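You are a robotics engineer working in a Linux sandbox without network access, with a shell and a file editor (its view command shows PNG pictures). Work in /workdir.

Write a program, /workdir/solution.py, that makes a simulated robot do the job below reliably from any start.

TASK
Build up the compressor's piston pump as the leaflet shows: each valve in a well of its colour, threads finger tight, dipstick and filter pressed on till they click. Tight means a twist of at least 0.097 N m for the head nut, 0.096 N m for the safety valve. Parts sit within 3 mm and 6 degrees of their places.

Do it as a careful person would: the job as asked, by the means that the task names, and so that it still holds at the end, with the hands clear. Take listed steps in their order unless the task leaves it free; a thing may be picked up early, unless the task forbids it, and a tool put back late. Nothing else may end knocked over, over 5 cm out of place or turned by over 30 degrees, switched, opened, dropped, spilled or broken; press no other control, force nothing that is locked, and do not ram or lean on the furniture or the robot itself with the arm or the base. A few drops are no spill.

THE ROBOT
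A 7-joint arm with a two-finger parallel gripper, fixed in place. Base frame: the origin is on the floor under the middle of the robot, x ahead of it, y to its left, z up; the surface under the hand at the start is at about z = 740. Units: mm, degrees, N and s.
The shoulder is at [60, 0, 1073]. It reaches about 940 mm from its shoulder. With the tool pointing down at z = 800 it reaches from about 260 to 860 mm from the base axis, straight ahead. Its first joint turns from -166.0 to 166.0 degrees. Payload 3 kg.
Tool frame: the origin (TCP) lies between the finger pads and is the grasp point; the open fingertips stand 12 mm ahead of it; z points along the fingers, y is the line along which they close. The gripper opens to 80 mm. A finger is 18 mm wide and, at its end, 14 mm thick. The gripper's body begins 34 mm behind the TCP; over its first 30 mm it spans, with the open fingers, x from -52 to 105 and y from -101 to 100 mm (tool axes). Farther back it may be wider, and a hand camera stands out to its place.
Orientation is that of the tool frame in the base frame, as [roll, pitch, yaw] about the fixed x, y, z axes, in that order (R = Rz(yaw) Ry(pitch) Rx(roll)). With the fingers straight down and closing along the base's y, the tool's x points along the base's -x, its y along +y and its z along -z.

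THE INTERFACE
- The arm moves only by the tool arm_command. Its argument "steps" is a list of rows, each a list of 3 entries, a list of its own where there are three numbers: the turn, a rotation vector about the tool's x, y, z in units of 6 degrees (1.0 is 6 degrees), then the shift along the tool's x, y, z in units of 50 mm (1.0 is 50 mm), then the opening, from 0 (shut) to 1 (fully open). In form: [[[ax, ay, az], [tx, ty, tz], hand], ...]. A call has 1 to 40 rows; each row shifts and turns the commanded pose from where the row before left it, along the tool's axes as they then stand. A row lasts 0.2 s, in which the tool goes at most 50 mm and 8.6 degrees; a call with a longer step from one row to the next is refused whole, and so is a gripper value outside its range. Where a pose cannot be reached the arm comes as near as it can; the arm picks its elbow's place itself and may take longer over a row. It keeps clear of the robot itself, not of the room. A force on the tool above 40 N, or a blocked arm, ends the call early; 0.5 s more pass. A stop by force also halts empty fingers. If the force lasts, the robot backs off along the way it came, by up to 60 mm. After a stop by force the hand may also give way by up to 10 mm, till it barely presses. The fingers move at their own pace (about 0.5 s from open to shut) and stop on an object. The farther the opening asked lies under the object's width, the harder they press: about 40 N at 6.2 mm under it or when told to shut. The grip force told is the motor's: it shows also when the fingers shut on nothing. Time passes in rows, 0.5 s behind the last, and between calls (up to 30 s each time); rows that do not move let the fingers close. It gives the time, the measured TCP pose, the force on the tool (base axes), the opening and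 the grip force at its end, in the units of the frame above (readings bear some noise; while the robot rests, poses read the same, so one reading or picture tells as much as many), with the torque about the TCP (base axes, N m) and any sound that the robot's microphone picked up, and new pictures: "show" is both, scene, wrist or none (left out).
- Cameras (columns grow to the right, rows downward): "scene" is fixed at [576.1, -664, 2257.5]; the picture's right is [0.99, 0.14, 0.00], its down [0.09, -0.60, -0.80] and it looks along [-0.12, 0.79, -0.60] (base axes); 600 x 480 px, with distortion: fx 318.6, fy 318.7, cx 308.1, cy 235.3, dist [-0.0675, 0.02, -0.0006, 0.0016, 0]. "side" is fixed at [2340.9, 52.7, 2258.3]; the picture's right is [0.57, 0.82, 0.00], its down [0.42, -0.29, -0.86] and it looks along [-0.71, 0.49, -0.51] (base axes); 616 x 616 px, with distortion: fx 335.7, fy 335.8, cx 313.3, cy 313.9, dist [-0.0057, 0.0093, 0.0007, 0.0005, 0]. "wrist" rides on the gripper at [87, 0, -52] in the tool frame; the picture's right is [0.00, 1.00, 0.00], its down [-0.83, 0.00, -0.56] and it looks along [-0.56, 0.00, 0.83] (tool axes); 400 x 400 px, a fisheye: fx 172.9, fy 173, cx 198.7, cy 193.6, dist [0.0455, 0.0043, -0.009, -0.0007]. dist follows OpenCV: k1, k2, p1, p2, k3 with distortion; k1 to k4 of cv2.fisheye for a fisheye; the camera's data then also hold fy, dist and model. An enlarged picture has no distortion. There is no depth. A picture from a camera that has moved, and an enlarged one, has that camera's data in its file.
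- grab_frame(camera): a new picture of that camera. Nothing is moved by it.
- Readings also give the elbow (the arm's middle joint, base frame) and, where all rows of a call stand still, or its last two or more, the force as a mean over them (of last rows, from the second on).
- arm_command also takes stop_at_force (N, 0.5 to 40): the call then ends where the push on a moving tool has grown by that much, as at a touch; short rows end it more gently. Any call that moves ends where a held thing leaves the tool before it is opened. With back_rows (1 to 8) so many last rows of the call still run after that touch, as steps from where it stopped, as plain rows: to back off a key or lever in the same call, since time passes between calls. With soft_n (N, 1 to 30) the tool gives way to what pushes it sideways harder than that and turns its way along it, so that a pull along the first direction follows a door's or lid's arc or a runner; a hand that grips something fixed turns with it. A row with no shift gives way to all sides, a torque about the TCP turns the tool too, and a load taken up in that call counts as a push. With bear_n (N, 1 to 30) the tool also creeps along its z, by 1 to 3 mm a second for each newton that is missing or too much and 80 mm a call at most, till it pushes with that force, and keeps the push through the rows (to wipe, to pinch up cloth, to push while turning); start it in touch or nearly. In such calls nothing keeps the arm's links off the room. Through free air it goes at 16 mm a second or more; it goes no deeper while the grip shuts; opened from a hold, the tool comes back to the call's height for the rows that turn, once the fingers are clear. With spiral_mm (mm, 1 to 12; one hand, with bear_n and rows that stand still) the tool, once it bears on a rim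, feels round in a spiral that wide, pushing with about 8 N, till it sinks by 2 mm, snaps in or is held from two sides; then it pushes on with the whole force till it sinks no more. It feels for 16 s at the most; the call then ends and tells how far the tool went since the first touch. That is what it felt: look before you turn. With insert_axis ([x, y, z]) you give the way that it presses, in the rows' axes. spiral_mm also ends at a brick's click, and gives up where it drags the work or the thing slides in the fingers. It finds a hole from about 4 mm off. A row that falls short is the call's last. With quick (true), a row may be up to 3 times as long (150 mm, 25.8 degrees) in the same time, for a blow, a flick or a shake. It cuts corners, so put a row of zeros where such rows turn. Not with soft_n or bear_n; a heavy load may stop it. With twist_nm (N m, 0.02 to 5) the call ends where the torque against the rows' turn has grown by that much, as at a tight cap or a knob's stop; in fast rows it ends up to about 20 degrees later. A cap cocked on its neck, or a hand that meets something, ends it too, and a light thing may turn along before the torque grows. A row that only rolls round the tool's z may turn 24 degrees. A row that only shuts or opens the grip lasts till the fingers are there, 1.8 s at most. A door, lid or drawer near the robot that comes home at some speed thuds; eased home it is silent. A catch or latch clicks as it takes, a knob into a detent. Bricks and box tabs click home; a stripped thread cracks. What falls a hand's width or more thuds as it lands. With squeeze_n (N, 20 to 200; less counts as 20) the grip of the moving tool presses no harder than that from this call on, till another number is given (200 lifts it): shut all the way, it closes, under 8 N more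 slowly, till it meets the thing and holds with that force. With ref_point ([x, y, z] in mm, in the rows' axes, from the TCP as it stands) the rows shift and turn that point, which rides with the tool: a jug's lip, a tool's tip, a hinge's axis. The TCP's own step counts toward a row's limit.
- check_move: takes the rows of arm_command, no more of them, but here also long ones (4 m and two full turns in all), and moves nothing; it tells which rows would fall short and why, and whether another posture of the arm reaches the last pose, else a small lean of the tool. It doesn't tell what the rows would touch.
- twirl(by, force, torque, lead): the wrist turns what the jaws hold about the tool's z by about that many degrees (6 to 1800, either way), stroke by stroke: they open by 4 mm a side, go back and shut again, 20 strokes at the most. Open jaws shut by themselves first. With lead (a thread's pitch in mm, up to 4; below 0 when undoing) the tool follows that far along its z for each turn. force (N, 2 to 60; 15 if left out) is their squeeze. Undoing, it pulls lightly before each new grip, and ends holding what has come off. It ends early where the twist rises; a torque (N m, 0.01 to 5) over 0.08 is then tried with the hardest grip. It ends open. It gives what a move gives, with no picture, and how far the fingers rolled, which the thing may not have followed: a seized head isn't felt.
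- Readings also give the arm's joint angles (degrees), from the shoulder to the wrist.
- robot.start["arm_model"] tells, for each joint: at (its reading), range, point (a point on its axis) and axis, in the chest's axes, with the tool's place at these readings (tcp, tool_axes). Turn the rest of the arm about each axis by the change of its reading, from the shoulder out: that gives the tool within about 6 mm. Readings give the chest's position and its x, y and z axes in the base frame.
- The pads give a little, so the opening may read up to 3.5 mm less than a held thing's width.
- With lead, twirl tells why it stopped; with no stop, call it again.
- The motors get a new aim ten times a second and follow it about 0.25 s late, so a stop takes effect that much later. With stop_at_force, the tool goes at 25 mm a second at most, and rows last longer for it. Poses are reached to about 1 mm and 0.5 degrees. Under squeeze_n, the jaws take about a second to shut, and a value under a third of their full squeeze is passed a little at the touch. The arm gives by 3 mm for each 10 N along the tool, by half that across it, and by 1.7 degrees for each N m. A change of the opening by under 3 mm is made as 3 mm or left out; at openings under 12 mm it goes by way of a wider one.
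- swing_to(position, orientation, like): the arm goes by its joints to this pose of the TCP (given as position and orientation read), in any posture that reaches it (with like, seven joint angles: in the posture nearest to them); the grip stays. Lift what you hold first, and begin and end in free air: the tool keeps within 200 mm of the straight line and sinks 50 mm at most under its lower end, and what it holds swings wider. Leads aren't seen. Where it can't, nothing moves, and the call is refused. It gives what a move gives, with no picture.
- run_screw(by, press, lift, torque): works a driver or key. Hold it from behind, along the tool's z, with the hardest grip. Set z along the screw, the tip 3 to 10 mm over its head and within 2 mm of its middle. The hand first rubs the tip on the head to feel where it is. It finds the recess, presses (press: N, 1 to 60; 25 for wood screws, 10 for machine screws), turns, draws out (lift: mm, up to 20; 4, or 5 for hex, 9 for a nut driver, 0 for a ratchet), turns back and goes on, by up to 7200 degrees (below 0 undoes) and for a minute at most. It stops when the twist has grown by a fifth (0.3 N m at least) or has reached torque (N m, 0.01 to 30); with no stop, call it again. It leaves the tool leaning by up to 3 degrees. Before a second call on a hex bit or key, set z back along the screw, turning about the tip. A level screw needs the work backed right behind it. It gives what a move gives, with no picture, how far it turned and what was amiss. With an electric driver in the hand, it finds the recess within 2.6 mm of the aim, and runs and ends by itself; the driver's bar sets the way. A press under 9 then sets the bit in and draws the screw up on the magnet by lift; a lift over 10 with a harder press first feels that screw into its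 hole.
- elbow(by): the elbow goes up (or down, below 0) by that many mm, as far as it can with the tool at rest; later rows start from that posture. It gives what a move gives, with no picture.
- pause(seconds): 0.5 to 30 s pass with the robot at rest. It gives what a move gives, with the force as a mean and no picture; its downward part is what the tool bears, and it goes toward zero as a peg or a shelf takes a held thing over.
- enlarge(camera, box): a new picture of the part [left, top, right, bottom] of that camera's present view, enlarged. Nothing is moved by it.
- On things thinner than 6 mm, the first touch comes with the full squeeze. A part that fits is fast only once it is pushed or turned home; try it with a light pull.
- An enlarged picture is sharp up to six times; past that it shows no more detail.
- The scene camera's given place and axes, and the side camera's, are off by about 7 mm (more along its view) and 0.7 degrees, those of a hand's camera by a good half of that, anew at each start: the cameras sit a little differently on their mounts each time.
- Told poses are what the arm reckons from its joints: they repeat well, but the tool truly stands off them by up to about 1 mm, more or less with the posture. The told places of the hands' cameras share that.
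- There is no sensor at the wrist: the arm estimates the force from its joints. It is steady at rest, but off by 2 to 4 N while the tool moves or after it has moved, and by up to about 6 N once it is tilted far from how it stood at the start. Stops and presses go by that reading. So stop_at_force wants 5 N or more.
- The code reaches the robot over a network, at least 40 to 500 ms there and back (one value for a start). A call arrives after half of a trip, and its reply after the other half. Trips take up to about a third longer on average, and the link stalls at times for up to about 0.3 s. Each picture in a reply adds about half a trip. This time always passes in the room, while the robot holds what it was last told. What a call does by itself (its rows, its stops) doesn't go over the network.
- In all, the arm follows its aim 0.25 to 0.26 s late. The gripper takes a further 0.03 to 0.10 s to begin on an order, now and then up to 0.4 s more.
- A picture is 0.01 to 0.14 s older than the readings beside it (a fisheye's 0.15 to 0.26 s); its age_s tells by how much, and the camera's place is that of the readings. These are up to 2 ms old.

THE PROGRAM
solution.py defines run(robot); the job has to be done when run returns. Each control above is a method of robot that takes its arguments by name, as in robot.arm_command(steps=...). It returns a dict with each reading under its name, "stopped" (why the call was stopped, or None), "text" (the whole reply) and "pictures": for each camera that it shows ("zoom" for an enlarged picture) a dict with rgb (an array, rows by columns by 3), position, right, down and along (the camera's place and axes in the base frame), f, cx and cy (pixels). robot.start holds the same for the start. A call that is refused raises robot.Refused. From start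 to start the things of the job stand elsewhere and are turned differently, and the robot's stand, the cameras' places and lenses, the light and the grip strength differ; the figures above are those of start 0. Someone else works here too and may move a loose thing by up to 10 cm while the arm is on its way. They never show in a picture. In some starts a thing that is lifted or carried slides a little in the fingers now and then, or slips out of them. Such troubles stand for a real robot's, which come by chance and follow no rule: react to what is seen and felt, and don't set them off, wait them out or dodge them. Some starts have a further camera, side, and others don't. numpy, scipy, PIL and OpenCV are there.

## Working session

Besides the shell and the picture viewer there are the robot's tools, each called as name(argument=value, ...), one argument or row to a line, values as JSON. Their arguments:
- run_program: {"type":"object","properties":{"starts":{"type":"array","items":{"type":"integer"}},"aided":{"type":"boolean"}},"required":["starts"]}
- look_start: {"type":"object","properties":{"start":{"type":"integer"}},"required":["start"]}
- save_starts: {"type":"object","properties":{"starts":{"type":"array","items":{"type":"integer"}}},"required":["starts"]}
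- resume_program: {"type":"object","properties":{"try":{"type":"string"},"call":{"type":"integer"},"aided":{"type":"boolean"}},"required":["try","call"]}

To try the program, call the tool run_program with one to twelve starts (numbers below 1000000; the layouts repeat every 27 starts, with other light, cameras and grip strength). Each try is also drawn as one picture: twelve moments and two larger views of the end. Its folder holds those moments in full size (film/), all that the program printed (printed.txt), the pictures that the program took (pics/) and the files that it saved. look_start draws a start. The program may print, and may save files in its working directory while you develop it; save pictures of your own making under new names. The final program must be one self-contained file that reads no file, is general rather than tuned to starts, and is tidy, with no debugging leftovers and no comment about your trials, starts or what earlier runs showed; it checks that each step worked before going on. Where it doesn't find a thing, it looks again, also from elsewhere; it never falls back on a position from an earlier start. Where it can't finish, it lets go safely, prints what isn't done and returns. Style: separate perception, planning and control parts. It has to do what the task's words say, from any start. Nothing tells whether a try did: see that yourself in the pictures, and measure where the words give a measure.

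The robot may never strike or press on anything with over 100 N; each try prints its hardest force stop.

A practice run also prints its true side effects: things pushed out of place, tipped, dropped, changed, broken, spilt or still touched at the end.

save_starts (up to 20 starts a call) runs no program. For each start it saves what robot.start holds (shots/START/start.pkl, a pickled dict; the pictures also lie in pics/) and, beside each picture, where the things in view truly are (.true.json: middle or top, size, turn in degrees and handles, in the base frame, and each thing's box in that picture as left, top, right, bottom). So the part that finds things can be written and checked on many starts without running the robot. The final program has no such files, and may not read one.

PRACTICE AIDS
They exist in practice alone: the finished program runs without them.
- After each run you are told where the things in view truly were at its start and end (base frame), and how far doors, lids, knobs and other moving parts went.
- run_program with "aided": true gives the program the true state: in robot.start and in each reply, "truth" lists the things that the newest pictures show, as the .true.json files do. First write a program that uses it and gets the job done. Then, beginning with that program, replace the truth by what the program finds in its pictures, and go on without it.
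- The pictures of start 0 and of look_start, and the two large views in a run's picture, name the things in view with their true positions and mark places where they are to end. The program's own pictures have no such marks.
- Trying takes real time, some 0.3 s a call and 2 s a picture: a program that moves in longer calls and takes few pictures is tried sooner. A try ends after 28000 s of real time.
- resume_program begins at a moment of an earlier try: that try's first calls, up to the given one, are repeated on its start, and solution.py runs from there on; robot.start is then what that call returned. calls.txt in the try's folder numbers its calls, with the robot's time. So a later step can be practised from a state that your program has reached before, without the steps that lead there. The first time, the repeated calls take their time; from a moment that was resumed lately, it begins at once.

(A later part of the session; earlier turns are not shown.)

```bash
cd /workdir && cat src/a_geometry.py src/b_shapes.py src/c_models.py
```

```text
"""Builds up the compressor's piston pump as its leaflet shows.

The file has five parts: geometry, the models of the parts, perception, planning, control and
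the job itself. Lengths are in mm, angles in degrees and forces in N.
"""
import functools
from dataclasses import dataclass, field

import cv2
import numpy as np
from scipy.spatial.transform import Rotation

# ======================================================================================
# Geometry
# ======================================================================================

X, Y, Z = np.eye(3)


def turn(vector):
    """The rotation matrix of a rotation vector in degrees."""
    return Rotation.from_rotvec(vector, degrees=True).as_matrix()


def turn_vector(matrix):
    return Rotation.from_matrix(matrix).as_rotvec(degrees=True)


def unit(vector):
    return vector / np.maximum(np.linalg.norm(vector, axis=-1, keepdims=True), 1e-9)


def heading(angle):
    """The level unit vector at this angle from the base's x."""
    return np.array([np.cos(np.radians(angle)), np.sin(np.radians(angle)), 0.0])


def bearing(vector):
    return np.degrees(np.arctan2(vector[1], vector[0]))


def wrap(angle, period=360.0):
    return (angle + period / 2) % period - period / 2


def swing(start, end):
    """The shortest rotation vector that takes one unit vector to another."""
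    normal = np.cross(start, end)
    return unit(normal) * np.degrees(np.arctan2(np.linalg.norm(normal), start @ end))


def fingers_down(azimuth):
    """The tool's axes with the fingers straight down and the hand camera facing that way."""
    return turn(azimuth * Z) @ np.diag([-1.0, 1.0, -1.0])


class Pose:
    """A rigid placement. With @ it places another pose, or points."""

    def __init__(self, position=(0, 0, 0), axes=None):
        self.p = np.array(position, float)
        self.R = np.eye(3) if axes is None else np.array(axes, float)

    @classmethod
    def level(cls, position, yaw):
        return cls(position, turn(yaw * Z))

    def __matmul__(self, other):
        if isinstance(other, Pose):
            return Pose(self.R @ other.p + self.p, self.R @ other.R)
        return np.asarray(other, float) @ self.R.T + self.p

    def inverse(self):
        return Pose(-self.R.T @ self.p, self.R.T)

    def shifted(self, offset):
        """This pose moved along the axes that it is given in."""
        return Pose(self.p + offset, self.R)

    def nudged(self, step):
        """This pose moved along its own axes (step[:3]) and turned about them (step[3:])."""
        return self @ Pose(step[:3], turn(step[3:]))

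    def angle_to(self, other):
        return np.linalg.norm(turn_vector(self.R.T @ other.R))

    @property
    def yaw(self):
        return bearing(self.R[:, 0])

    @property
    def tilt(self):
        return np.degrees(np.arccos(np.clip(self.R[2, 2], -1, 1)))


# ======================================================================================
# Shapes: the room that things take and the edges that they show
# ======================================================================================

BRIGHT, DARK, EITHER = 1, -1, 0  # how the inside of an edge looks against its outside


class Solid:
    """A box, or the upright cylinder that fills it."""

    def __init__(self, low, high, is_round=False):
        low, high = np.minimum(low, high).astype(float), np.maximum(low, high).astype(float)
        self.middle, self.half, self.is_round = (low + high) / 2, (high - low) / 2, is_round

    def hides(self, points, eye):
        """Tells for each point whether this solid stands between it and the eye."""
        half = np.maximum(self.half - 0.35, 0.05)
        start, ray = points - self.middle, eye - points
        ray = np.where(np.abs(ray) < 1e-9, 1e-9, ray)
        one, other = (-half - start) / ray, (half - start) / ray
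        enter, leave = np.minimum(one, other).max(1), np.maximum(one, other).min(1)
        if self.is_round:
            square = (ray[:, :2] ** 2).sum(1)
            nearest = -(ray[:, :2] * start[:, :2]).sum(1) / square
            miss = ((start[:, :2] + nearest[:, None] * ray[:, :2]) ** 2).sum(1)
            chord = np.sqrt(np.maximum(half[0] ** 2 - miss, 0) / square)
            enter, leave = np.maximum(enter, nearest - chord), np.minimum(leave, nearest + chord)
        return np.maximum(enter, 0) < np.minimum(leave, 1)

    def distance(self, points):
        """How far each point lies outside (above 0) or inside (below 0)."""
        offset = points - self.middle
        gap = np.abs(offset) - self.half
        if self.is_round:
            gap = np.c_[np.hypot(offset[:, 0], offset[:, 1]) - self.half[0], gap[:, 2]]
        return np.linalg.norm(np.maximum(gap, 0), axis=1) + np.minimum(gap.max(1), 0)

    def skin(self, spacing):
        """Points all over the surface."""
        counts = np.maximum(np.ceil(2 * self.half / spacing), 1).astype(int) + 1
        points = np.stack(np.meshgrid(*[np.linspace(-1, 1, n) for n in counts]), -1).reshape(-1, 3)
        points = points[np.abs(points).max(1) == 1]
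        if self.is_round:
            points[:, :2] = unit(points[:, :2]) * np.abs(points[:, :2]).max(1, keepdims=True)
        return self.middle + points * self.half


def block(length, width, bottom, top, x=0.0, y=0.0):
    return Solid((x - length / 2, y - width / 2, bottom), (x + length / 2, y + width / 2, top))


def post(radius, bottom, top, x=0.0, y=0.0):
    return Solid((x - radius, y - radius, bottom), (x + radius, y + radius, top), is_round=True)


def segment(start, end, look=EITHER, spacing=2.0):
    """Samples of a straight edge: rows of point, direction and look. Its inside is to the left."""
    start, end = np.array(start, float), np.array(end, float)
    count = max(3, int(np.linalg.norm(end - start) / spacing))
    along = (np.arange(count)[:, None] + 0.5) / count
    return np.c_[start + along * (end - start), np.tile([*unit(end - start), look], (count, 1))]


def ring(radius, z, look=EITHER, x=0.0, y=0.0):
    """Samples of a level circle."""
    angles = np.linspace(0, 2 * np.pi, int(16 + 2.5 * radius), endpoint=False)
    cos, sin, one = np.cos(angles), np.sin(angles), np.ones_like(angles)
    return np.c_[x + radius * cos, y + radius * sin, z * one, -sin, cos, 0 * one, look * one]


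def polygon(corners, z, look=EITHER, cut=0.0, spacing=2.0):
    """Samples of a level polygon's sides, less a cut at each corner."""
    corners = np.c_[corners, np.full(len(corners), z)]
    return np.vstack([segment(a + cut * unit(b - a), b - cut * unit(b - a), look, spacing)
                      for a, b in zip(corners, np.roll(corners, -1, 0))])


def rectangle(length, width, z, look=EITHER, cut=0.5, x=0.0, y=0.0):
    corners = np.array([(1, 1), (-1, 1), (-1, -1), (1, -1)]) * (length / 2, width / 2) + (x, y)
    return polygon(corners, z, look, cut, spacing=2.5)


def hexagon(across_flats, z, look=EITHER):
    corners = [heading(a)[:2] * across_flats / np.sqrt(3) for a in range(0, 360, 60)]
    return polygon(corners, z, look, cut=0.6, spacing=0.8)


class Shape:
    """Solids, the edges on them, and the posts among them whose flanks show as edges too."""

    def __init__(self, solids, edges=(), flanks=()):
        self.solids, self.flanks = list(solids), list(flanks)
        self.edges = np.vstack([np.zeros((0, 7)), *edges])
        self.low = np.min([solid.middle - solid.half for solid in self.solids], axis=0)
        self.high = np.max([solid.middle + solid.half for solid in self.solids], axis=0)

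    def edges_from(self, eye):
        edges = [self.edges]
        for flank in self.flanks:
            toward = (eye - flank.middle) * (1, 1, 0)
            angle = np.degrees(np.arccos(min(1.0, flank.half[0] / np.linalg.norm(toward))))
            for side in (1, -1):
                middle = flank.middle + flank.half[0] * heading(bearing(toward) + side * angle)
                reach = side * (flank.half[2] - 0.5) * Z
                edges.append(segment(middle - reach, middle + reach, spacing=1.0))
        return np.vstack(edges)

    def skin(self, spacing):
        return np.vstack([solid.skin(spacing) for solid in self.solids])


@dataclass(eq=False)
class Body:
    """A shape at a place."""
    shape: Shape
    pose: Pose

    def hides(self, points, eye):
        local = self.pose.inverse()
        points, eye = local @ points, local @ eye
        return np.any([solid.hides(points, eye) for solid in self.shape.solids], axis=0)

    def distance(self, points):
        points = self.pose.inverse() @ points
        return np.min([solid.distance(points) for solid in self.shape.solids], axis=0)

    def room(self, points, enough):
        """The least distance to any of these points, counted no farther than is enough."""
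        local = self.pose.inverse() @ points
        near = np.all((local > self.shape.low - enough) & (local < self.shape.high + enough), axis=1)
        return min(enough, self.distance(points[near]).min()) if near.any() else enough

    def corners(self):
        return self.pose @ self.shape.skin(np.inf)


# ======================================================================================
# Models: the hand, the pump and its parts
# ======================================================================================

SHOULDER = np.array([60.0, 0.0, 1073.0])
FINGERTIP = 12.0  # how far the fingertips stand ahead of the TCP
FULL_OPENING = 80.0
PALM = [Solid((-21, -101, -34), (21, 101, -64)), Solid((-32, -103, -64), (32, 103, -112)),
        Solid((-52, -17, -43), (-21, 17, -88)), post(48, -230, -112)]
CAMERA = [Solid((74, -15, -46), (114, 15, -86)), Solid((28, -15, -68), (90, 15, -104))]
# In the wrist's frame z is the axis of the sixth joint, and x points along the forearm.
WRIST_SKIN = np.vstack([post(50, -46, 128).skin(8), Solid((0, -35, 55), (170, 35, 122)).skin(10),
                        post(56, 120, 330).skin(12)[:, ::-1]])


def hand_shape(opening):
    """The hand in the tool's frame. Its edges are those of the dark pads on the light fingers."""
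    solids, edges = [], []
    for side in (1, -1):
        def across(y):
            return side * (opening / 2 + y)
        solids += [Solid((-9, across(0), -6), (9, across(14), FINGERTIP)),
                   Solid((-10, across(8.5), -15), (10, across(20), -6)),
                   Solid((-10.5, across(12), -34), (10.5, across(26), -15))]
        for start, end, look in (((8.75, across(9.37), -5), (8.75, across(9.37), 9), DARK),
                                 ((-6.7, across(8.2), -6), (5.7, across(8.2), -6), DARK),
                                 ((8.75, across(8.4), -6), (8.75, across(2), -6), EITHER),
                                 ((-8.8, across(1), -6), (-8.8, across(7.4), -6), EITHER),
                                 ((8.75, across(13), 9.05), (8.75, across(1), 9.05), EITHER)):
            edges.append(segment(*(start, end)[::side], look, spacing=0.8))
    return Shape(solids + PALM, edges)


@functools.lru_cache
def hand_skin(opening):
    """Points all over the hand and its camera, in the tool's frame, with room round their bodies."""
    fingers = [solid.skin(3) for solid in hand_shape(opening).solids if solid not in PALM]
    bodies = [Solid(solid.middle - solid.half - 2, solid.middle + solid.half + 2, solid.is_round)
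              for solid in PALM + CAMERA]
    return np.vstack(fingers + [solid.skin(8) for solid in bodies])


# The pump's frame: the origin is the middle of the deck, x points at the dipstick's hole.
# A part's frame has the pump's axes when it is fitted, and its origin in its underside.
DECK_HEIGHT = 112.0
STUDS = [(56.0, -19.0), (-51.0, 19.0), (-56.0, -19.0), (51.0, 19.0)]
STUD_TOP = 48.8
OIL_HOLE = (97.3, 0.0, -56.7)
WELLS = [(x, y) for y in (12.5, -12.5) for x in (20.0, -20.0)]
BOSS, SPIGOT = 24.0, -17.0


def slab(height, edges, solids=()):
    """One of the layers that go over the four studs."""
    holes = [ring(4.3, height, DARK, x, y) for x, y in STUDS]
    return Shape([block(132, 56, 0, height), *solids],
                 [rectangle(132.2, 56.3, height, cut=9), *holes, *edges])


def turned(posts, edges, solids=()):
    """A part made of posts, given as radius, bottom and top, one upon the other."""
    posts = [post(*sizes) for sizes in posts]
    return Shape([*posts, *solids], edges, flanks=posts)


PUMP = Shape(
    [block(132, 56, -6, -0.7), block(136, 62, -45, -6), block(164, 76, -105.5, -45),
     block(246, 126, -DECK_HEIGHT, -105.5), block(36, 44, -105.5, OIL_HOLE[2], x=94.5),
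     block(40, 76, -105.5, -30, x=-102),
     *[post(4, 0, STUD_TOP - 1.3, x, y) for x, y in STUDS]],
    [rectangle(132.2, 56.3, -0.7, cut=10), ring(5.9, OIL_HOLE[2], DARK, x=OIL_HOLE[0]),
     *[ring(17.9, -0.7, DARK, x) for x in (-20, 20)],
     *[ring(2.7, STUD_TOP, EITHER, x, y) for x, y in STUDS]])
COPPER_GASKET = slab(1.5, [ring(17.7, 1.5, EITHER, x) for x in (-20, 20)])
HEAD_GASKET = slab(1.5, [rectangle(67.5, 22.3, 1.5, EITHER, 2, y=y) for y in (-12.7, 12.7)])
VALVE_PLATE = slab(10, [*[ring(11, 10, DARK, x, y) for x, y in WELLS],
                        *[rectangle(9.8, 11.8, 10, EITHER, 1, 1.9 * x, y) for x, y in WELLS]])
HEAD = slab(26, [ring(9.8, 39.2, EITHER, BOSS), ring(5.15, 39.2, DARK, BOSS),
                 ring(4.25, 54.2, DARK, SPIGOT), ring(5.7, 54.2, EITHER, SPIGOT)],
            [post(10, 26, 39.2, BOSS), post(12, 26, 41.5, SPIGOT), post(7, 41.5, 53.5, SPIGOT)])
VALVE = turned([(10, 0, 5.8), (8.5, 5.8, 13.5)],
               [ring(10, 0), ring(10, 5.8), ring(8.5, 5.8), ring(8.5, 13.5), ring(2.65, 15.05)])
NUT = Shape([post(6.5, 0, 10)], [hexagon(12.7, 0), hexagon(12.15, 10), ring(4.3, 10, DARK)])
SAFETY_VALVE = turned([(6.45, 22, 37.8), (3.4, 37.8, 43.5)],
                      [hexagon(17, 10), hexagon(17, 21.8), ring(6.45, 37.8), ring(3.3, 44)],
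                      [post(5, 0, 10), post(8.5, 10, 21.8)])
DIPSTICK = turned([(1.85, -35, -11), (5.15, -7.5, 0), (10, 0, 4.1), (7, 4.1, 38)],
                  [ring(1, -35.8), ring(3, -10.8), ring(10, 0), ring(10, 4.1), ring(7, 38), ring(5.1, 40)])
FILTER_BASE = Shape([post(25, 0, 4.3), post(21.9, 4.3, 10.7), post(9, 4.3, 18)],
                    [ring(25, 0), ring(25, 4.3), ring(21.9, 10.7), ring(20, 10.7, DARK),
                     ring(9, 18, BRIGHT), ring(7.2, 18, DARK)])
ELEMENT = Shape([post(18, 0, 22)], [ring(18, 0), ring(18, 22, BRIGHT), ring(10.65, 22, DARK)])
COVER = turned([(24.9, 0, 28)],
               [ring(24.8, 0), ring(25, 28), ring(16, 28.3, BRIGHT), ring(11.8, 28.3, DARK)])
```

```bash
cd /workdir && cat src/c_q_kinds.py src/d_perception.py src/d_spot.py src/d_z_scene.py
```

```text
BLOCK = Shape([block(48, 116, 0, 40)])
GASKET_REST = Shape([block(14, 96, -14, -0.5, x) for x in (-43, 43)])
LEAFLET = Shape([*[block(436, 206 - 11 * k, 22 * k, 22 * k + 22, y=97 + 5.5 * k) for k in range(12)],
                 block(1500, 20, 0, 450, y=200)])  # with the bench's backboard behind it

# Each paint is a range of log(red / green), log(blue / green) and log(brightness), taken
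# against the bench's own colour.
PAINTS = {
    "bench": ((-0.12, 0.13), (-0.15, 0.10), (-1.2, 0.42)),
    "mint": ((-0.35, 0.02), (-0.12, 0.12), (0.30, 2)),
    "copper": ((0.40, 2), (-2, -0.22), (-0.2, 2)),
    "wood": ((0.32, 0.65), (-0.24, 0.05), (-0.8, 0.5)),
    "brass": ((0.10, 0.70), (-2, -0.12), (-0.6, 2)),
    "gilt": ((0.20, 2), (-2, -0.14), (-0.6, 2)),
    "yellow": ((0.15, 0.50), (-2, -0.40), (-0.3, 2)),
    "blue": ((-2, 0.14), (0.30, 2), (-1.2, 2)),
    "red": ((0.52, 3), (-0.10, 0.45), (-1.2, 2)),
    "light": ((0.12, 0.34), (0.00, 0.29), (0.15, 2)),
    "grey": ((0.12, 0.34), (0.04, 0.29), (-2, 2)),
    "dusky": ((0.11, 0.36), (0.04, 0.29), (-2, 0.10)),
    "steel": ((-0.05, 0.34), (-0.05, 0.29), (0.05, 2)),
    "dark": ((-2, 2), (-2, 2), (-4, -0.25)),
    "unlit": ((-2, 2), (-2, 2), (-4, 0.25)),
}


def dots(xs, ys, z):
    return np.array([(x, y, z) for x in xs for y in ys], float)


def circle(radius, z, x=0.0, y=0.0):
    return np.array([radius * heading(angle) + (x, y, z) for angle in range(0, 360, 30)])


def margin(length, width, z):
    return rectangle(length, width, z)[::6, :3]


def leaflet_look(side):
    """One lower corner of the leaflet."""
    along, rise = side * np.arange(204, 0, -25), np.array([(0, 0.53 * z, z) for z in (10, 30, 50)])
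    return [("light", dots(along, [3], 6)), ("bench", dots(along, [-7], 0)),
            ("light", rise + side * 205 * X), ("bench", rise + side * 219 * X)]


@dataclass(eq=False)
class Kind:
    """A sort of thing: its shape, and how it looks and lies when it is on the bench.

    A look is a list of paints, each with the points that have it. These points and the resting
    pose are given in a level frame on the bench. The thing is the same after a turn by period.
    """
    name: str
    shape: Shape
    looks: list
    count: int = 1
    period: float = 360.0
    resting: Pose = field(default_factory=Pose)

    @property
    def has_heading(self):
        return self.period == 360 or self.resting.tilt > 1

    def spread(self, reach, yaw):
        """How far a resting thing may be from a guess that is good to this reach and yaw."""
        lying = self.resting.tilt > 1
        return reach, reach, 4 if lying else 1, 0, 10 * lying, yaw if self.period or lying else 0


ROUND = 0.0
SLAB_ENDS = dots((-44, 44, -62, 62), (-7, 0, 7), 0)
PUMP_KIND = Kind("pump", PUMP, [[
    ("red", circle(11, 55.3, x=OIL_HOLE[0])), ("dark", circle(2.5, 55.3, x=OIL_HOLE[0])),
    ("grey", dots((-60, -44, 0, 44, 60), (-24, -8, 8, 24), 111.3)),
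    ("grey", dots((-119, 119), (-58, 58), 6.5)), ("bench", margin(266, 146, 3))]],
    resting=Pose(DECK_HEIGHT * Z))
LEAFLET_KIND = Kind("leaflet", LEAFLET, [leaflet_look(1), leaflet_look(-1)])
BLOCK_KIND = Kind("drilled block", BLOCK, [[
    ("wood", dots((0, -19, 19), (0, -53, -16, 16, 53), 40)), ("bench", margin(70, 138, 35))]])
COPPER_KIND = Kind("copper gasket", COPPER_GASKET, [[
    ("copper", SLAB_ENDS + 15.5 * Z), ("copper", dots((-20, 0, 20), (-24, 24), 15.5)),
    ("unlit", dots((-26, -14, 14, 26), (-8, 8), 15.5)), ("bench", margin(146, 70, 15))]],
    resting=Pose(14 * Z))
MINT_KIND = Kind("head gasket", HEAD_GASKET, [[
    ("mint", SLAB_ENDS + 15.5 * Z), ("mint", dots((-40, 40), (-23, 23), 15.5)),
    ("unlit", dots((-26, 0, 26), (-12, 12), 15.5)), ("bench", margin(146, 70, 15))]],
    resting=Pose(14 * Z))
PLATE_KIND = Kind("valve plate", VALVE_PLATE, [[
    ("blue", dots((38, -38, 28, -28, 12, -12), [12.5], 10)),
    ("red", dots((38, -38, 28, -28, 12, -12), [-12.5], 10)),
    ("light", dots((-62, -49, 0, 49, 62), (-7, 7), 10)), ("bench", margin(150, 74, 8))]])
HEAD_KIND = Kind("cylinder head", HEAD, [[
    ("light", SLAB_ENDS + 26 * Z), ("light", dots((-42, 42), (-24, 24), 26)),
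    ("grey", dots((-34, -20, 5, 20, 36), (-19, -13, 13, 19), 26)),
    ("light", circle(7.5, 39.2, x=BOSS)), ("bench", margin(152, 76, 20))]])
VALVE_KINDS = {colour: Kind(f"{colour} valve", VALVE, [[
    (colour, circle(6.2, 13.5)), ("bench", circle(19, 7))]], count=2, period=ROUND)
    for colour in ("blue", "red")}
NUT_KIND = Kind("head nut", NUT, [[
    ("brass", circle(5.4, 10)), ("dark", circle(1.2, 9)), ("bench", circle(13.5, 5))]],
    count=4, period=60)
SAFETY_KIND = Kind("safety valve", SAFETY_VALVE, [[
    ("gilt", np.vstack([dots([0], [0], z) for z in range(72, 42, -3)])), ("brass", circle(7, 48)),
    ("wood", np.vstack([circle(20, 40), circle(16, 40)])), ("bench", circle(50, 30))]],
    period=60, resting=Pose(31 * Z))
DIPSTICK_KIND = Kind("dipstick", DIPSTICK, [[
    ("yellow", dots((-20, -35, -28, -10, -2), (0, -4, 4), 13)),
    ("yellow", dots((-2, 3, 6), (-2, 2), 13)), ("steel", dots(range(14, 33, 3), [0], 12)),
    ("bench", dots((16, 24, 32), (-7, 7), 8))]],
    period=ROUND, resting=Pose(10.5 * Z, turn(-95 * Y)))
BASE_KIND = Kind("filter base", FILTER_BASE, [[
    ("dusky", circle(14, 6)), ("dark", circle(14, 6)), ("dusky", circle(21, 9)),
    ("bench", circle(33, 5))]], period=ROUND)
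ELEMENT_KIND = Kind("filter element", ELEMENT, [[
    ("light", circle(13, 22)), ("light", circle(16.5, 22)), ("unlit", circle(6, 22)),
    ("bench", circle(28, 14))]], period=ROUND)
COVER_KIND = Kind("filter cover", COVER, [[
    ("light", circle(13.9, 28)), ("dusky", circle(20.5, 28)), ("dusky", circle(6, 28)),
    ("bench", circle(35, 18))]], period=ROUND)
BENCH_KINDS = [LEAFLET_KIND, COPPER_KIND, MINT_KIND, PLATE_KIND, HEAD_KIND, SAFETY_KIND, BLOCK_KIND,
               COVER_KIND, BASE_KIND, ELEMENT_KIND, DIPSTICK_KIND, *VALVE_KINDS.values(), NUT_KIND]


# ======================================================================================
# Perception
# ======================================================================================

class Picture:
    """An undistorted picture from the hand camera, with the hand as it stood then."""

    def __init__(self, data, tool, mount, opening):
        self.rgb = data["rgb"]
        self.focal, self.centre = data["f"], np.array([data["cx"], data["cy"]])
        self.tool, self.camera = tool, tool @ mount
        self.hand = Body(hand_shape(opening), tool)
        self.smooth = cv2.GaussianBlur(self.rgb.astype(np.float32), (0, 0), 0.7)

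    def pixels(self, points):
        """Where points that are given in the camera's frame show."""
        return self.focal * points[..., :2] / np.maximum(points[..., 2:], 1.0) + self.centre

    def project(self, points):
        return self.pixels(self.camera.inverse() @ points)

    def contains(self, pixels, margin=3):
        size = np.array(self.rgb.shape[1::-1])
        return np.all((pixels > margin) & (pixels < size - 1 - margin), axis=-1)

    def shows(self, points, bodies=()):
        """Tells for each point whether it is in view, past the hand and these bodies."""
        seen = self.contains(self.project(points))
        is_hand = any(body.shape is self.hand.shape for body in bodies)
        for body in bodies if is_hand else (self.hand, *bodies):
            seen &= ~body.hides(points, self.camera.p)
        return seen

    def on_level(self, pixels, z):
        """The points at this height that show at these pixels."""
        rays = np.c_[(pixels - self.centre) / self.focal, np.ones(len(pixels))] @ self.camera.R.T
        return self.camera.p + rays * (z - self.camera.p[2]) / np.minimum(rays[:, 2:], -1e-3)


def sample(image, pixels):
    """An image's values at a table of pixels."""
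    pixels = pixels.astype(np.float32)
    return cv2.remap(image, pixels[..., 0], pixels[..., 1], cv2.INTER_LINEAR,
                     borderMode=cv2.BORDER_REPLICATE)


class Sight:
    """The edges of one body that one picture should show, and where it does show them.

    The edges are kept in a frame that moves with the body; placements are that frame's.
    """

    def __init__(self, picture, body, others=(), frame=None):
        self.picture = picture
        edges = body.shape.edges_from(body.pose.inverse() @ picture.camera.p)
        edges = edges[picture.shows(body.pose @ edges[:, :3], [body, *others])]
        inner = Pose() if frame is None else frame.inverse() @ body.pose
        self.edges = np.c_[inner @ edges[:, :3], edges[:, 3:6] @ inner.R.T, edges[:, 6]]
        self.found = np.zeros(len(edges), bool)
        self.spots = self.normals = np.zeros((len(edges), 2))
        self.reach = 0.0

    def trace(self, placement):
        """The edges' pixels and inward normals, for a body so placed in the camera's frame."""
        pixels = self.picture.pixels(placement @ self.edges[:, :3])
        ahead = self.picture.pixels(placement @ (self.edges[:, :3] + 0.1 * self.edges[:, 3:6]))
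        return pixels, unit(ahead - pixels)[:, ::-1] * (1, -1)

    def scores(self, placement, steps, slack):
        """How well the edges match, to within a slack in mm, after each of these nudges."""
        turns = placement.R @ turn(steps[:, 3:])
        edges = self.edges[::1 + len(self.edges) // 150]
        points = np.einsum("hij,nj->hni", turns, edges[:, :3]) + (placement @ steps[:, None, :3])
        pixels = self.picture.pixels(points)
        ahead = self.picture.pixels(points + np.einsum("hij,nj->hni", turns, edges[:, 3:6]))
        width = max(1.5, slack * self.picture.focal / np.median(points[..., 2]))
        across = width * unit(ahead - pixels)[..., ::-1] * (1, -1)
        step = (sample(self.picture.smooth, pixels + across)
                - sample(self.picture.smooth, pixels - across))
        strength = np.sqrt((step ** 2).mean(2)) * (step.sum(2) * edges[:, 6] >= 0)
        return (strength ** 2 / (strength ** 2 + 15 ** 2) * self.picture.contains(pixels)).mean(1)

    def search(self, placement, reach):
        """Looks across each edge, this many mm each way, for a step in colour."""
        pixels, self.normals = self.trace(placement)
        depth = np.median((placement @ self.edges[:, :3])[:, 2])
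        self.reach = float(np.clip(reach * self.picture.focal / depth, 2.5, 30))
        offsets = np.arange(-self.reach, self.reach + 0.1, 0.5)
        lines = pixels[:, None] + offsets[:, None] * self.normals[:, None]
        beside = self.normals[:, None, ::-1] * (1, -1)
        profiles = np.mean([sample(self.picture.smooth, lines + k * beside) for k in (-1, 0, 1)], 0)
        steps, offsets = profiles[:, 2:] - profiles[:, :-2], offsets[1:-1]
        strength = np.sqrt((steps ** 2).mean(2)) * (steps.sum(2) * self.edges[:, 6:] >= 0)
        before, here, after = strength[:, :-2], strength[:, 1:-1], strength[:, 2:]
        peaks = here * ((here >= before) & (here >= after))
        best = np.argmax(np.sqrt(peaks) * np.exp(-(offsets[1:-1] / self.reach) ** 2), axis=1)
        before, here, after, peak = (a[np.arange(len(best)), best]
                                     for a in (before, here, after, peaks))
        fine = np.clip((before - after) / np.minimum(before - 2 * here + after, -1e-6), -2, 2) / 4
        self.spots = pixels + (offsets[best + 1] + fine)[:, None] * self.normals
        self.found = (peak > 2.5) & self.picture.contains(self.spots)

    def errors(self, placement):
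        """How many pixels each edge lies off the step that was found for it."""
        pixels = self.picture.pixels(placement @ self.edges[:, :3])
        return ((pixels - self.spots) * self.normals).sum(1)[self.found]


def fit_edges(sights, placements, spread, reaches):
    """Finds the numbers for which placements(numbers) lays each sight's edges on its picture.

    The numbers are expected within about the spread of zero; a spread of zero fixes one.
    Returns them, and for each sight the share of its edges that then agree with the picture.
    """
    spread = np.array(spread, float)
    free, numbers = np.flatnonzero(spread), np.zeros(len(spread))
    used = [i for i, sight in enumerate(sights) if len(sight.edges) > 5]
    if not used:
        return numbers, np.zeros(len(sights))

    def errors(values):
        placed = placements(values)
        return np.concatenate([sights[i].errors(placed[i]) for i in used])

    for reach in reaches:
        placed = placements(numbers)
        for i in used:
            sights[i].search(placed[i], reach)
        scale = np.concatenate([np.full(sights[i].found.sum(), max(0.6, sights[i].reach / 5))
                                for i in used])
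        now = errors(numbers)
        slopes = np.array([errors(numbers + 0.01 * step) - now
                           for step in np.eye(len(spread))[free]]).T / 0.01
        change, prior = np.zeros(len(free)), 1 / spread[free] ** 2
        for _ in range(6):
            weighted = slopes.T / (1 + ((now + slopes @ change) / scale) ** 2) / (4 * scale) ** 2
            change = -np.linalg.solve(weighted @ slopes + np.diag(prior),
                                      weighted @ now + prior * numbers[free])
        numbers[free] += change
    agreement = np.zeros(len(sights))
    for i in used:
        off = np.abs(sights[i].errors(placements(numbers)[i]))
        agreement[i] = (off < max(1.0, sights[i].reach / 3)).sum() / len(sights[i].edges)
    return numbers, agreement


def refine(body, pictures, spread, others=(), frame=None):
    """Moves a body a little, along and about a frame's axes or its own, to match the pictures.

    Returns its pose and the share of its edges that agree.
    """
    frame = frame or body.pose
    inner = frame.inverse() @ body.pose
    for reaches in ((3, 2, 1.2), (0.8, 0.5)):
        sights = [Sight(picture, Body(body.shape, frame @ inner), others, frame)
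                  for picture in pictures]
        views = [picture.camera.inverse() @ frame for picture in pictures]
        step, agreement = fit_edges(sights, lambda s: [view.nudged(s) for view in views],
                                    spread, reaches)
        frame = frame.nudged(step)
    return frame @ inner, np.average(agreement, weights=[len(s.edges) + 1e-9 for s in sights])


def locate(body, pictures, spread, others=(), frame=None, slack=1.2):
    """Like refine, for a body that may be anywhere within the spread."""
    frame = frame or body.pose
    sights = [Sight(picture, body, others, frame) for picture in pictures]
    sights = [sight for sight in sights if len(sight.edges) > 5]
    if not sights:
        return body.pose, 0.0
    steps = np.random.default_rng(0).uniform(-1, 1, (3000, 6)) * spread
    steps[0], steps[1:500] = 0, steps[1:500] / 3
    scores = sum(sight.scores(sight.picture.camera.inverse() @ frame, steps, slack)
                 for sight in sights)
    fits = []
    for _ in range(4):
        step = steps[np.argmax(scores)]
        scores[np.all(np.abs(steps - step) <= np.array(spread) / 4, axis=1)] = 0
        moved = frame.nudged(step)
        guess = Body(body.shape, moved @ frame.inverse() @ body.pose)
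        fits.append(refine(guess, pictures, spread, others, moved))
    return max(fits, key=lambda fit: fit[1])


def rough_mount(picture):
    """Where the hand camera sits, to about a millimetre, from a picture of the fingers."""
    hand, agreement = locate(picture.hand, [picture], (9, 9, 24, 0, 0, 0), frame=picture.camera)
    return hand.inverse() @ picture.camera, agreement


def calibrate(mount, pump, finger_pictures, pump_pictures):
    """Finds how the hand camera truly sits, and the pump's pose, from pictures of both."""
    for reaches in ((3, 2, 2), (2, 1.2, 0.7, 0.5, 0.5)):
        for picture in finger_pictures + pump_pictures:
            picture.camera = picture.tool @ mount
        sights = [Sight(picture, Body(PUMP, pump)) for picture in pump_pictures]
        sights += [Sight(picture, picture.hand) for picture in finger_pictures]

        def placements(numbers):
            camera, placed = mount.nudged(numbers[:6]), pump.nudged(numbers[6:12])
            sags = numbers[12:].reshape(-1, 3)
            return ([(picture.tool.shifted(sag) @ camera).inverse() @ placed
                     for picture, sag in zip(pump_pictures, sags)]
                    + [camera.inverse()] * len(finger_pictures))

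        spread = [6, 6, 6, 1, 1, 1, 8, 8, 8, 0, 0, 4] + [0.3] * 3 * len(pump_pictures)
        numbers, agreement = fit_edges(sights, placements, spread, reaches)
        mount, pump = mount.nudged(numbers[:6]), pump.nudged(numbers[6:12])
    return mount, pump, agreement


def bench_colour(pictures):
    colours = np.vstack([picture.smooth[::4, ::4].reshape(-1, 3) for picture in pictures])
    red, green, blue = colours.T
    return np.median(colours[(green > 1.08 * red) & (green > 1.02 * blue)], axis=0)


class Paints:
    """Which paints a picture shows where."""

    def __init__(self, picture, bench):
        self.picture = picture
        red, green, blue = np.log((picture.smooth + 8) / (bench + 8)).transpose(2, 0, 1)
        tones = np.dstack([red - green, blue - green, (red + green + blue) / 3])
        grid = np.mgrid[2:red.shape[0]:4, 2:red.shape[1]:4][::-1].transpose(1, 2, 0)
        clear = ~picture.hand.hides(picture.on_level(grid.reshape(-1, 2), 0), picture.camera.p)
        clear = cv2.resize(clear.reshape(grid.shape[:2]).astype(np.float32), red.shape[::-1]) > 0.9
        self.masks = {name: np.float32(cv2.inRange(tones, *np.transpose(ranges)) & clear)
                      for name, ranges in PAINTS.items()}

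    def share(self, paint, points):
        """For each row of points, the share that has this paint."""
        pixels = self.picture.project(points)
        return (sample(self.masks[paint], pixels) * self.picture.contains(pixels, 0)).mean(-1)

    def match(self, look, places, level):
        """How well a look fits at each of these places: rows of x, y and yaw."""
        scores = np.ones(len(places))
        for paint, points in look:
            alive = np.flatnonzero(scores > 0.15)[:30000]
            if len(alive):
                spots = np.c_[places[alive, :2], np.full(len(alive), level)][:, None]
                turns = turn(np.outer(places[alive, 2], Z))
                share = self.share(paint, spots + np.einsum("hij,nj->hni", turns, points))
                scores[alive] *= np.interp(share, (0, 0.7, 1), (0, 0.9, 1)) if paint == "bench" else share
        return scores

    def spot(self, kind, level):
        """Where things of this kind show on a bench at this level: scores and poses."""
        found, rng = [], np.random.default_rng(0)
        for look in kind.looks:
            paint, points = look[0]
            pixels = np.argwhere(self.masks[paint])[:, ::-1]
            pixels = rng.permutation(pixels)[:1500 if kind.has_heading else 6000]
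            size = np.ptp(np.vstack([points for _, points in look])[:, :2], axis=0).max()
            yaws = np.arange(0, 360, min(10, 1200 / size) if kind.has_heading else 360)
            anchors = self.picture.on_level(pixels, level + points[0, 2])
            places = np.vstack([np.c_[(anchors - turn(yaw * Z) @ points[0])[:, :2],
                                      np.full(len(anchors), yaw)] for yaw in yaws])
            scores = np.concatenate([self.match(look, places[first:first + 30000], level)
                                     for first in range(0, len(places), 30000)] or [[]])
            for _ in range(kind.count + 2):
                if not np.any(scores > 0.15):
                    break
                best = places[np.argmax(scores)]
                scores[np.hypot(*(places - best)[:, :2].T) < size / 3] = 0
                for spread in (1.0, 0.5):
                    steps = rng.normal(0, spread, (400, 3)) * (2.5, 2.5, 400 / size * kind.has_heading)
                    near = self.match(look, best + steps, level)
                    best = best + np.average(steps, axis=0, weights=near ** 12 + 1e-30)
                score = max(self.match(look, best[None], level)[0], np.sort(near)[-10])
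                found.append((score, Pose.level((*best[:2], level), best[2]) @ kind.resting))
        return sorted(found, key=lambda item: -item[0])


@dataclass(eq=False)
class Thing(Body):
    kind: Kind

    def measure(self, picture, reach, yaw, others):
        """Fits the thing's edges where it rests. Returns its pose and their agreement."""
        frame = self.pose @ Pose(axes=self.kind.resting.R.T)
        return locate(self, [picture], self.kind.spread(reach, yaw), others, frame)


class Scene:
    """What is known to be where."""

    def __init__(self):
        self.level = 740.0  # the bench's top
        self.colour = None  # the bench's colour
        self.pump = None
        self.fixtures = [Body(Shape([post(115, 0, 1200)]), Pose(SHOULDER * (1, 1, 0)))]
        self.loose, self.fitted = [], []
        self.views = []

    def bodies(self, without=None):
        return [body for body in self.fixtures + self.loose + self.fitted if body is not without]

    def of_kind(self, kind):
        return [thing for thing in self.loose if thing.kind is kind]

    def lacks(self, kind):
        return sum(thing.kind is kind for thing in self.loose + self.fitted) < kind.count

    def explains(self, pose, picture):
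        """Whether a known body stands where a thing seems to be, or in front of that place."""
        foot = (pose.p + 5 * Z)[None]
        return any(body.hides(foot, picture.camera.p)[0] or body.distance(foot)[0] < 2
                   for body in self.bodies())

    def add(self, thing):
        """Takes in a thing, in place of any smaller ones that were mere spots on it."""
        self.loose = [other for other in self.loose if other.kind is SAFETY_KIND
                      or thing.distance((other.pose.p + 5 * Z)[None])[0] > 0] + [thing]
        if thing.kind in (COPPER_KIND, MINT_KIND):
            self.fixtures.append(Body(GASKET_REST, thing.pose))

    def forget(self, thing):
        holders = self.of_kind(BLOCK_KIND) if thing.kind is SAFETY_KIND else []
        self.loose = [other for other in self.loose if other not in (thing, *holders)]

    def room(self, points, enough, without=None):
        return min(body.room(points, enough) for body in self.bodies(without))

    def is_bare(self, point, radius):
        """Whether the bench was seen to be empty round this point."""
        points = np.vstack([circle(radius, 0), circle(radius / 2, 0)]) + point
        return any(view.share("bench", points[None])[0] > 0.97 for view in self.views)
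```

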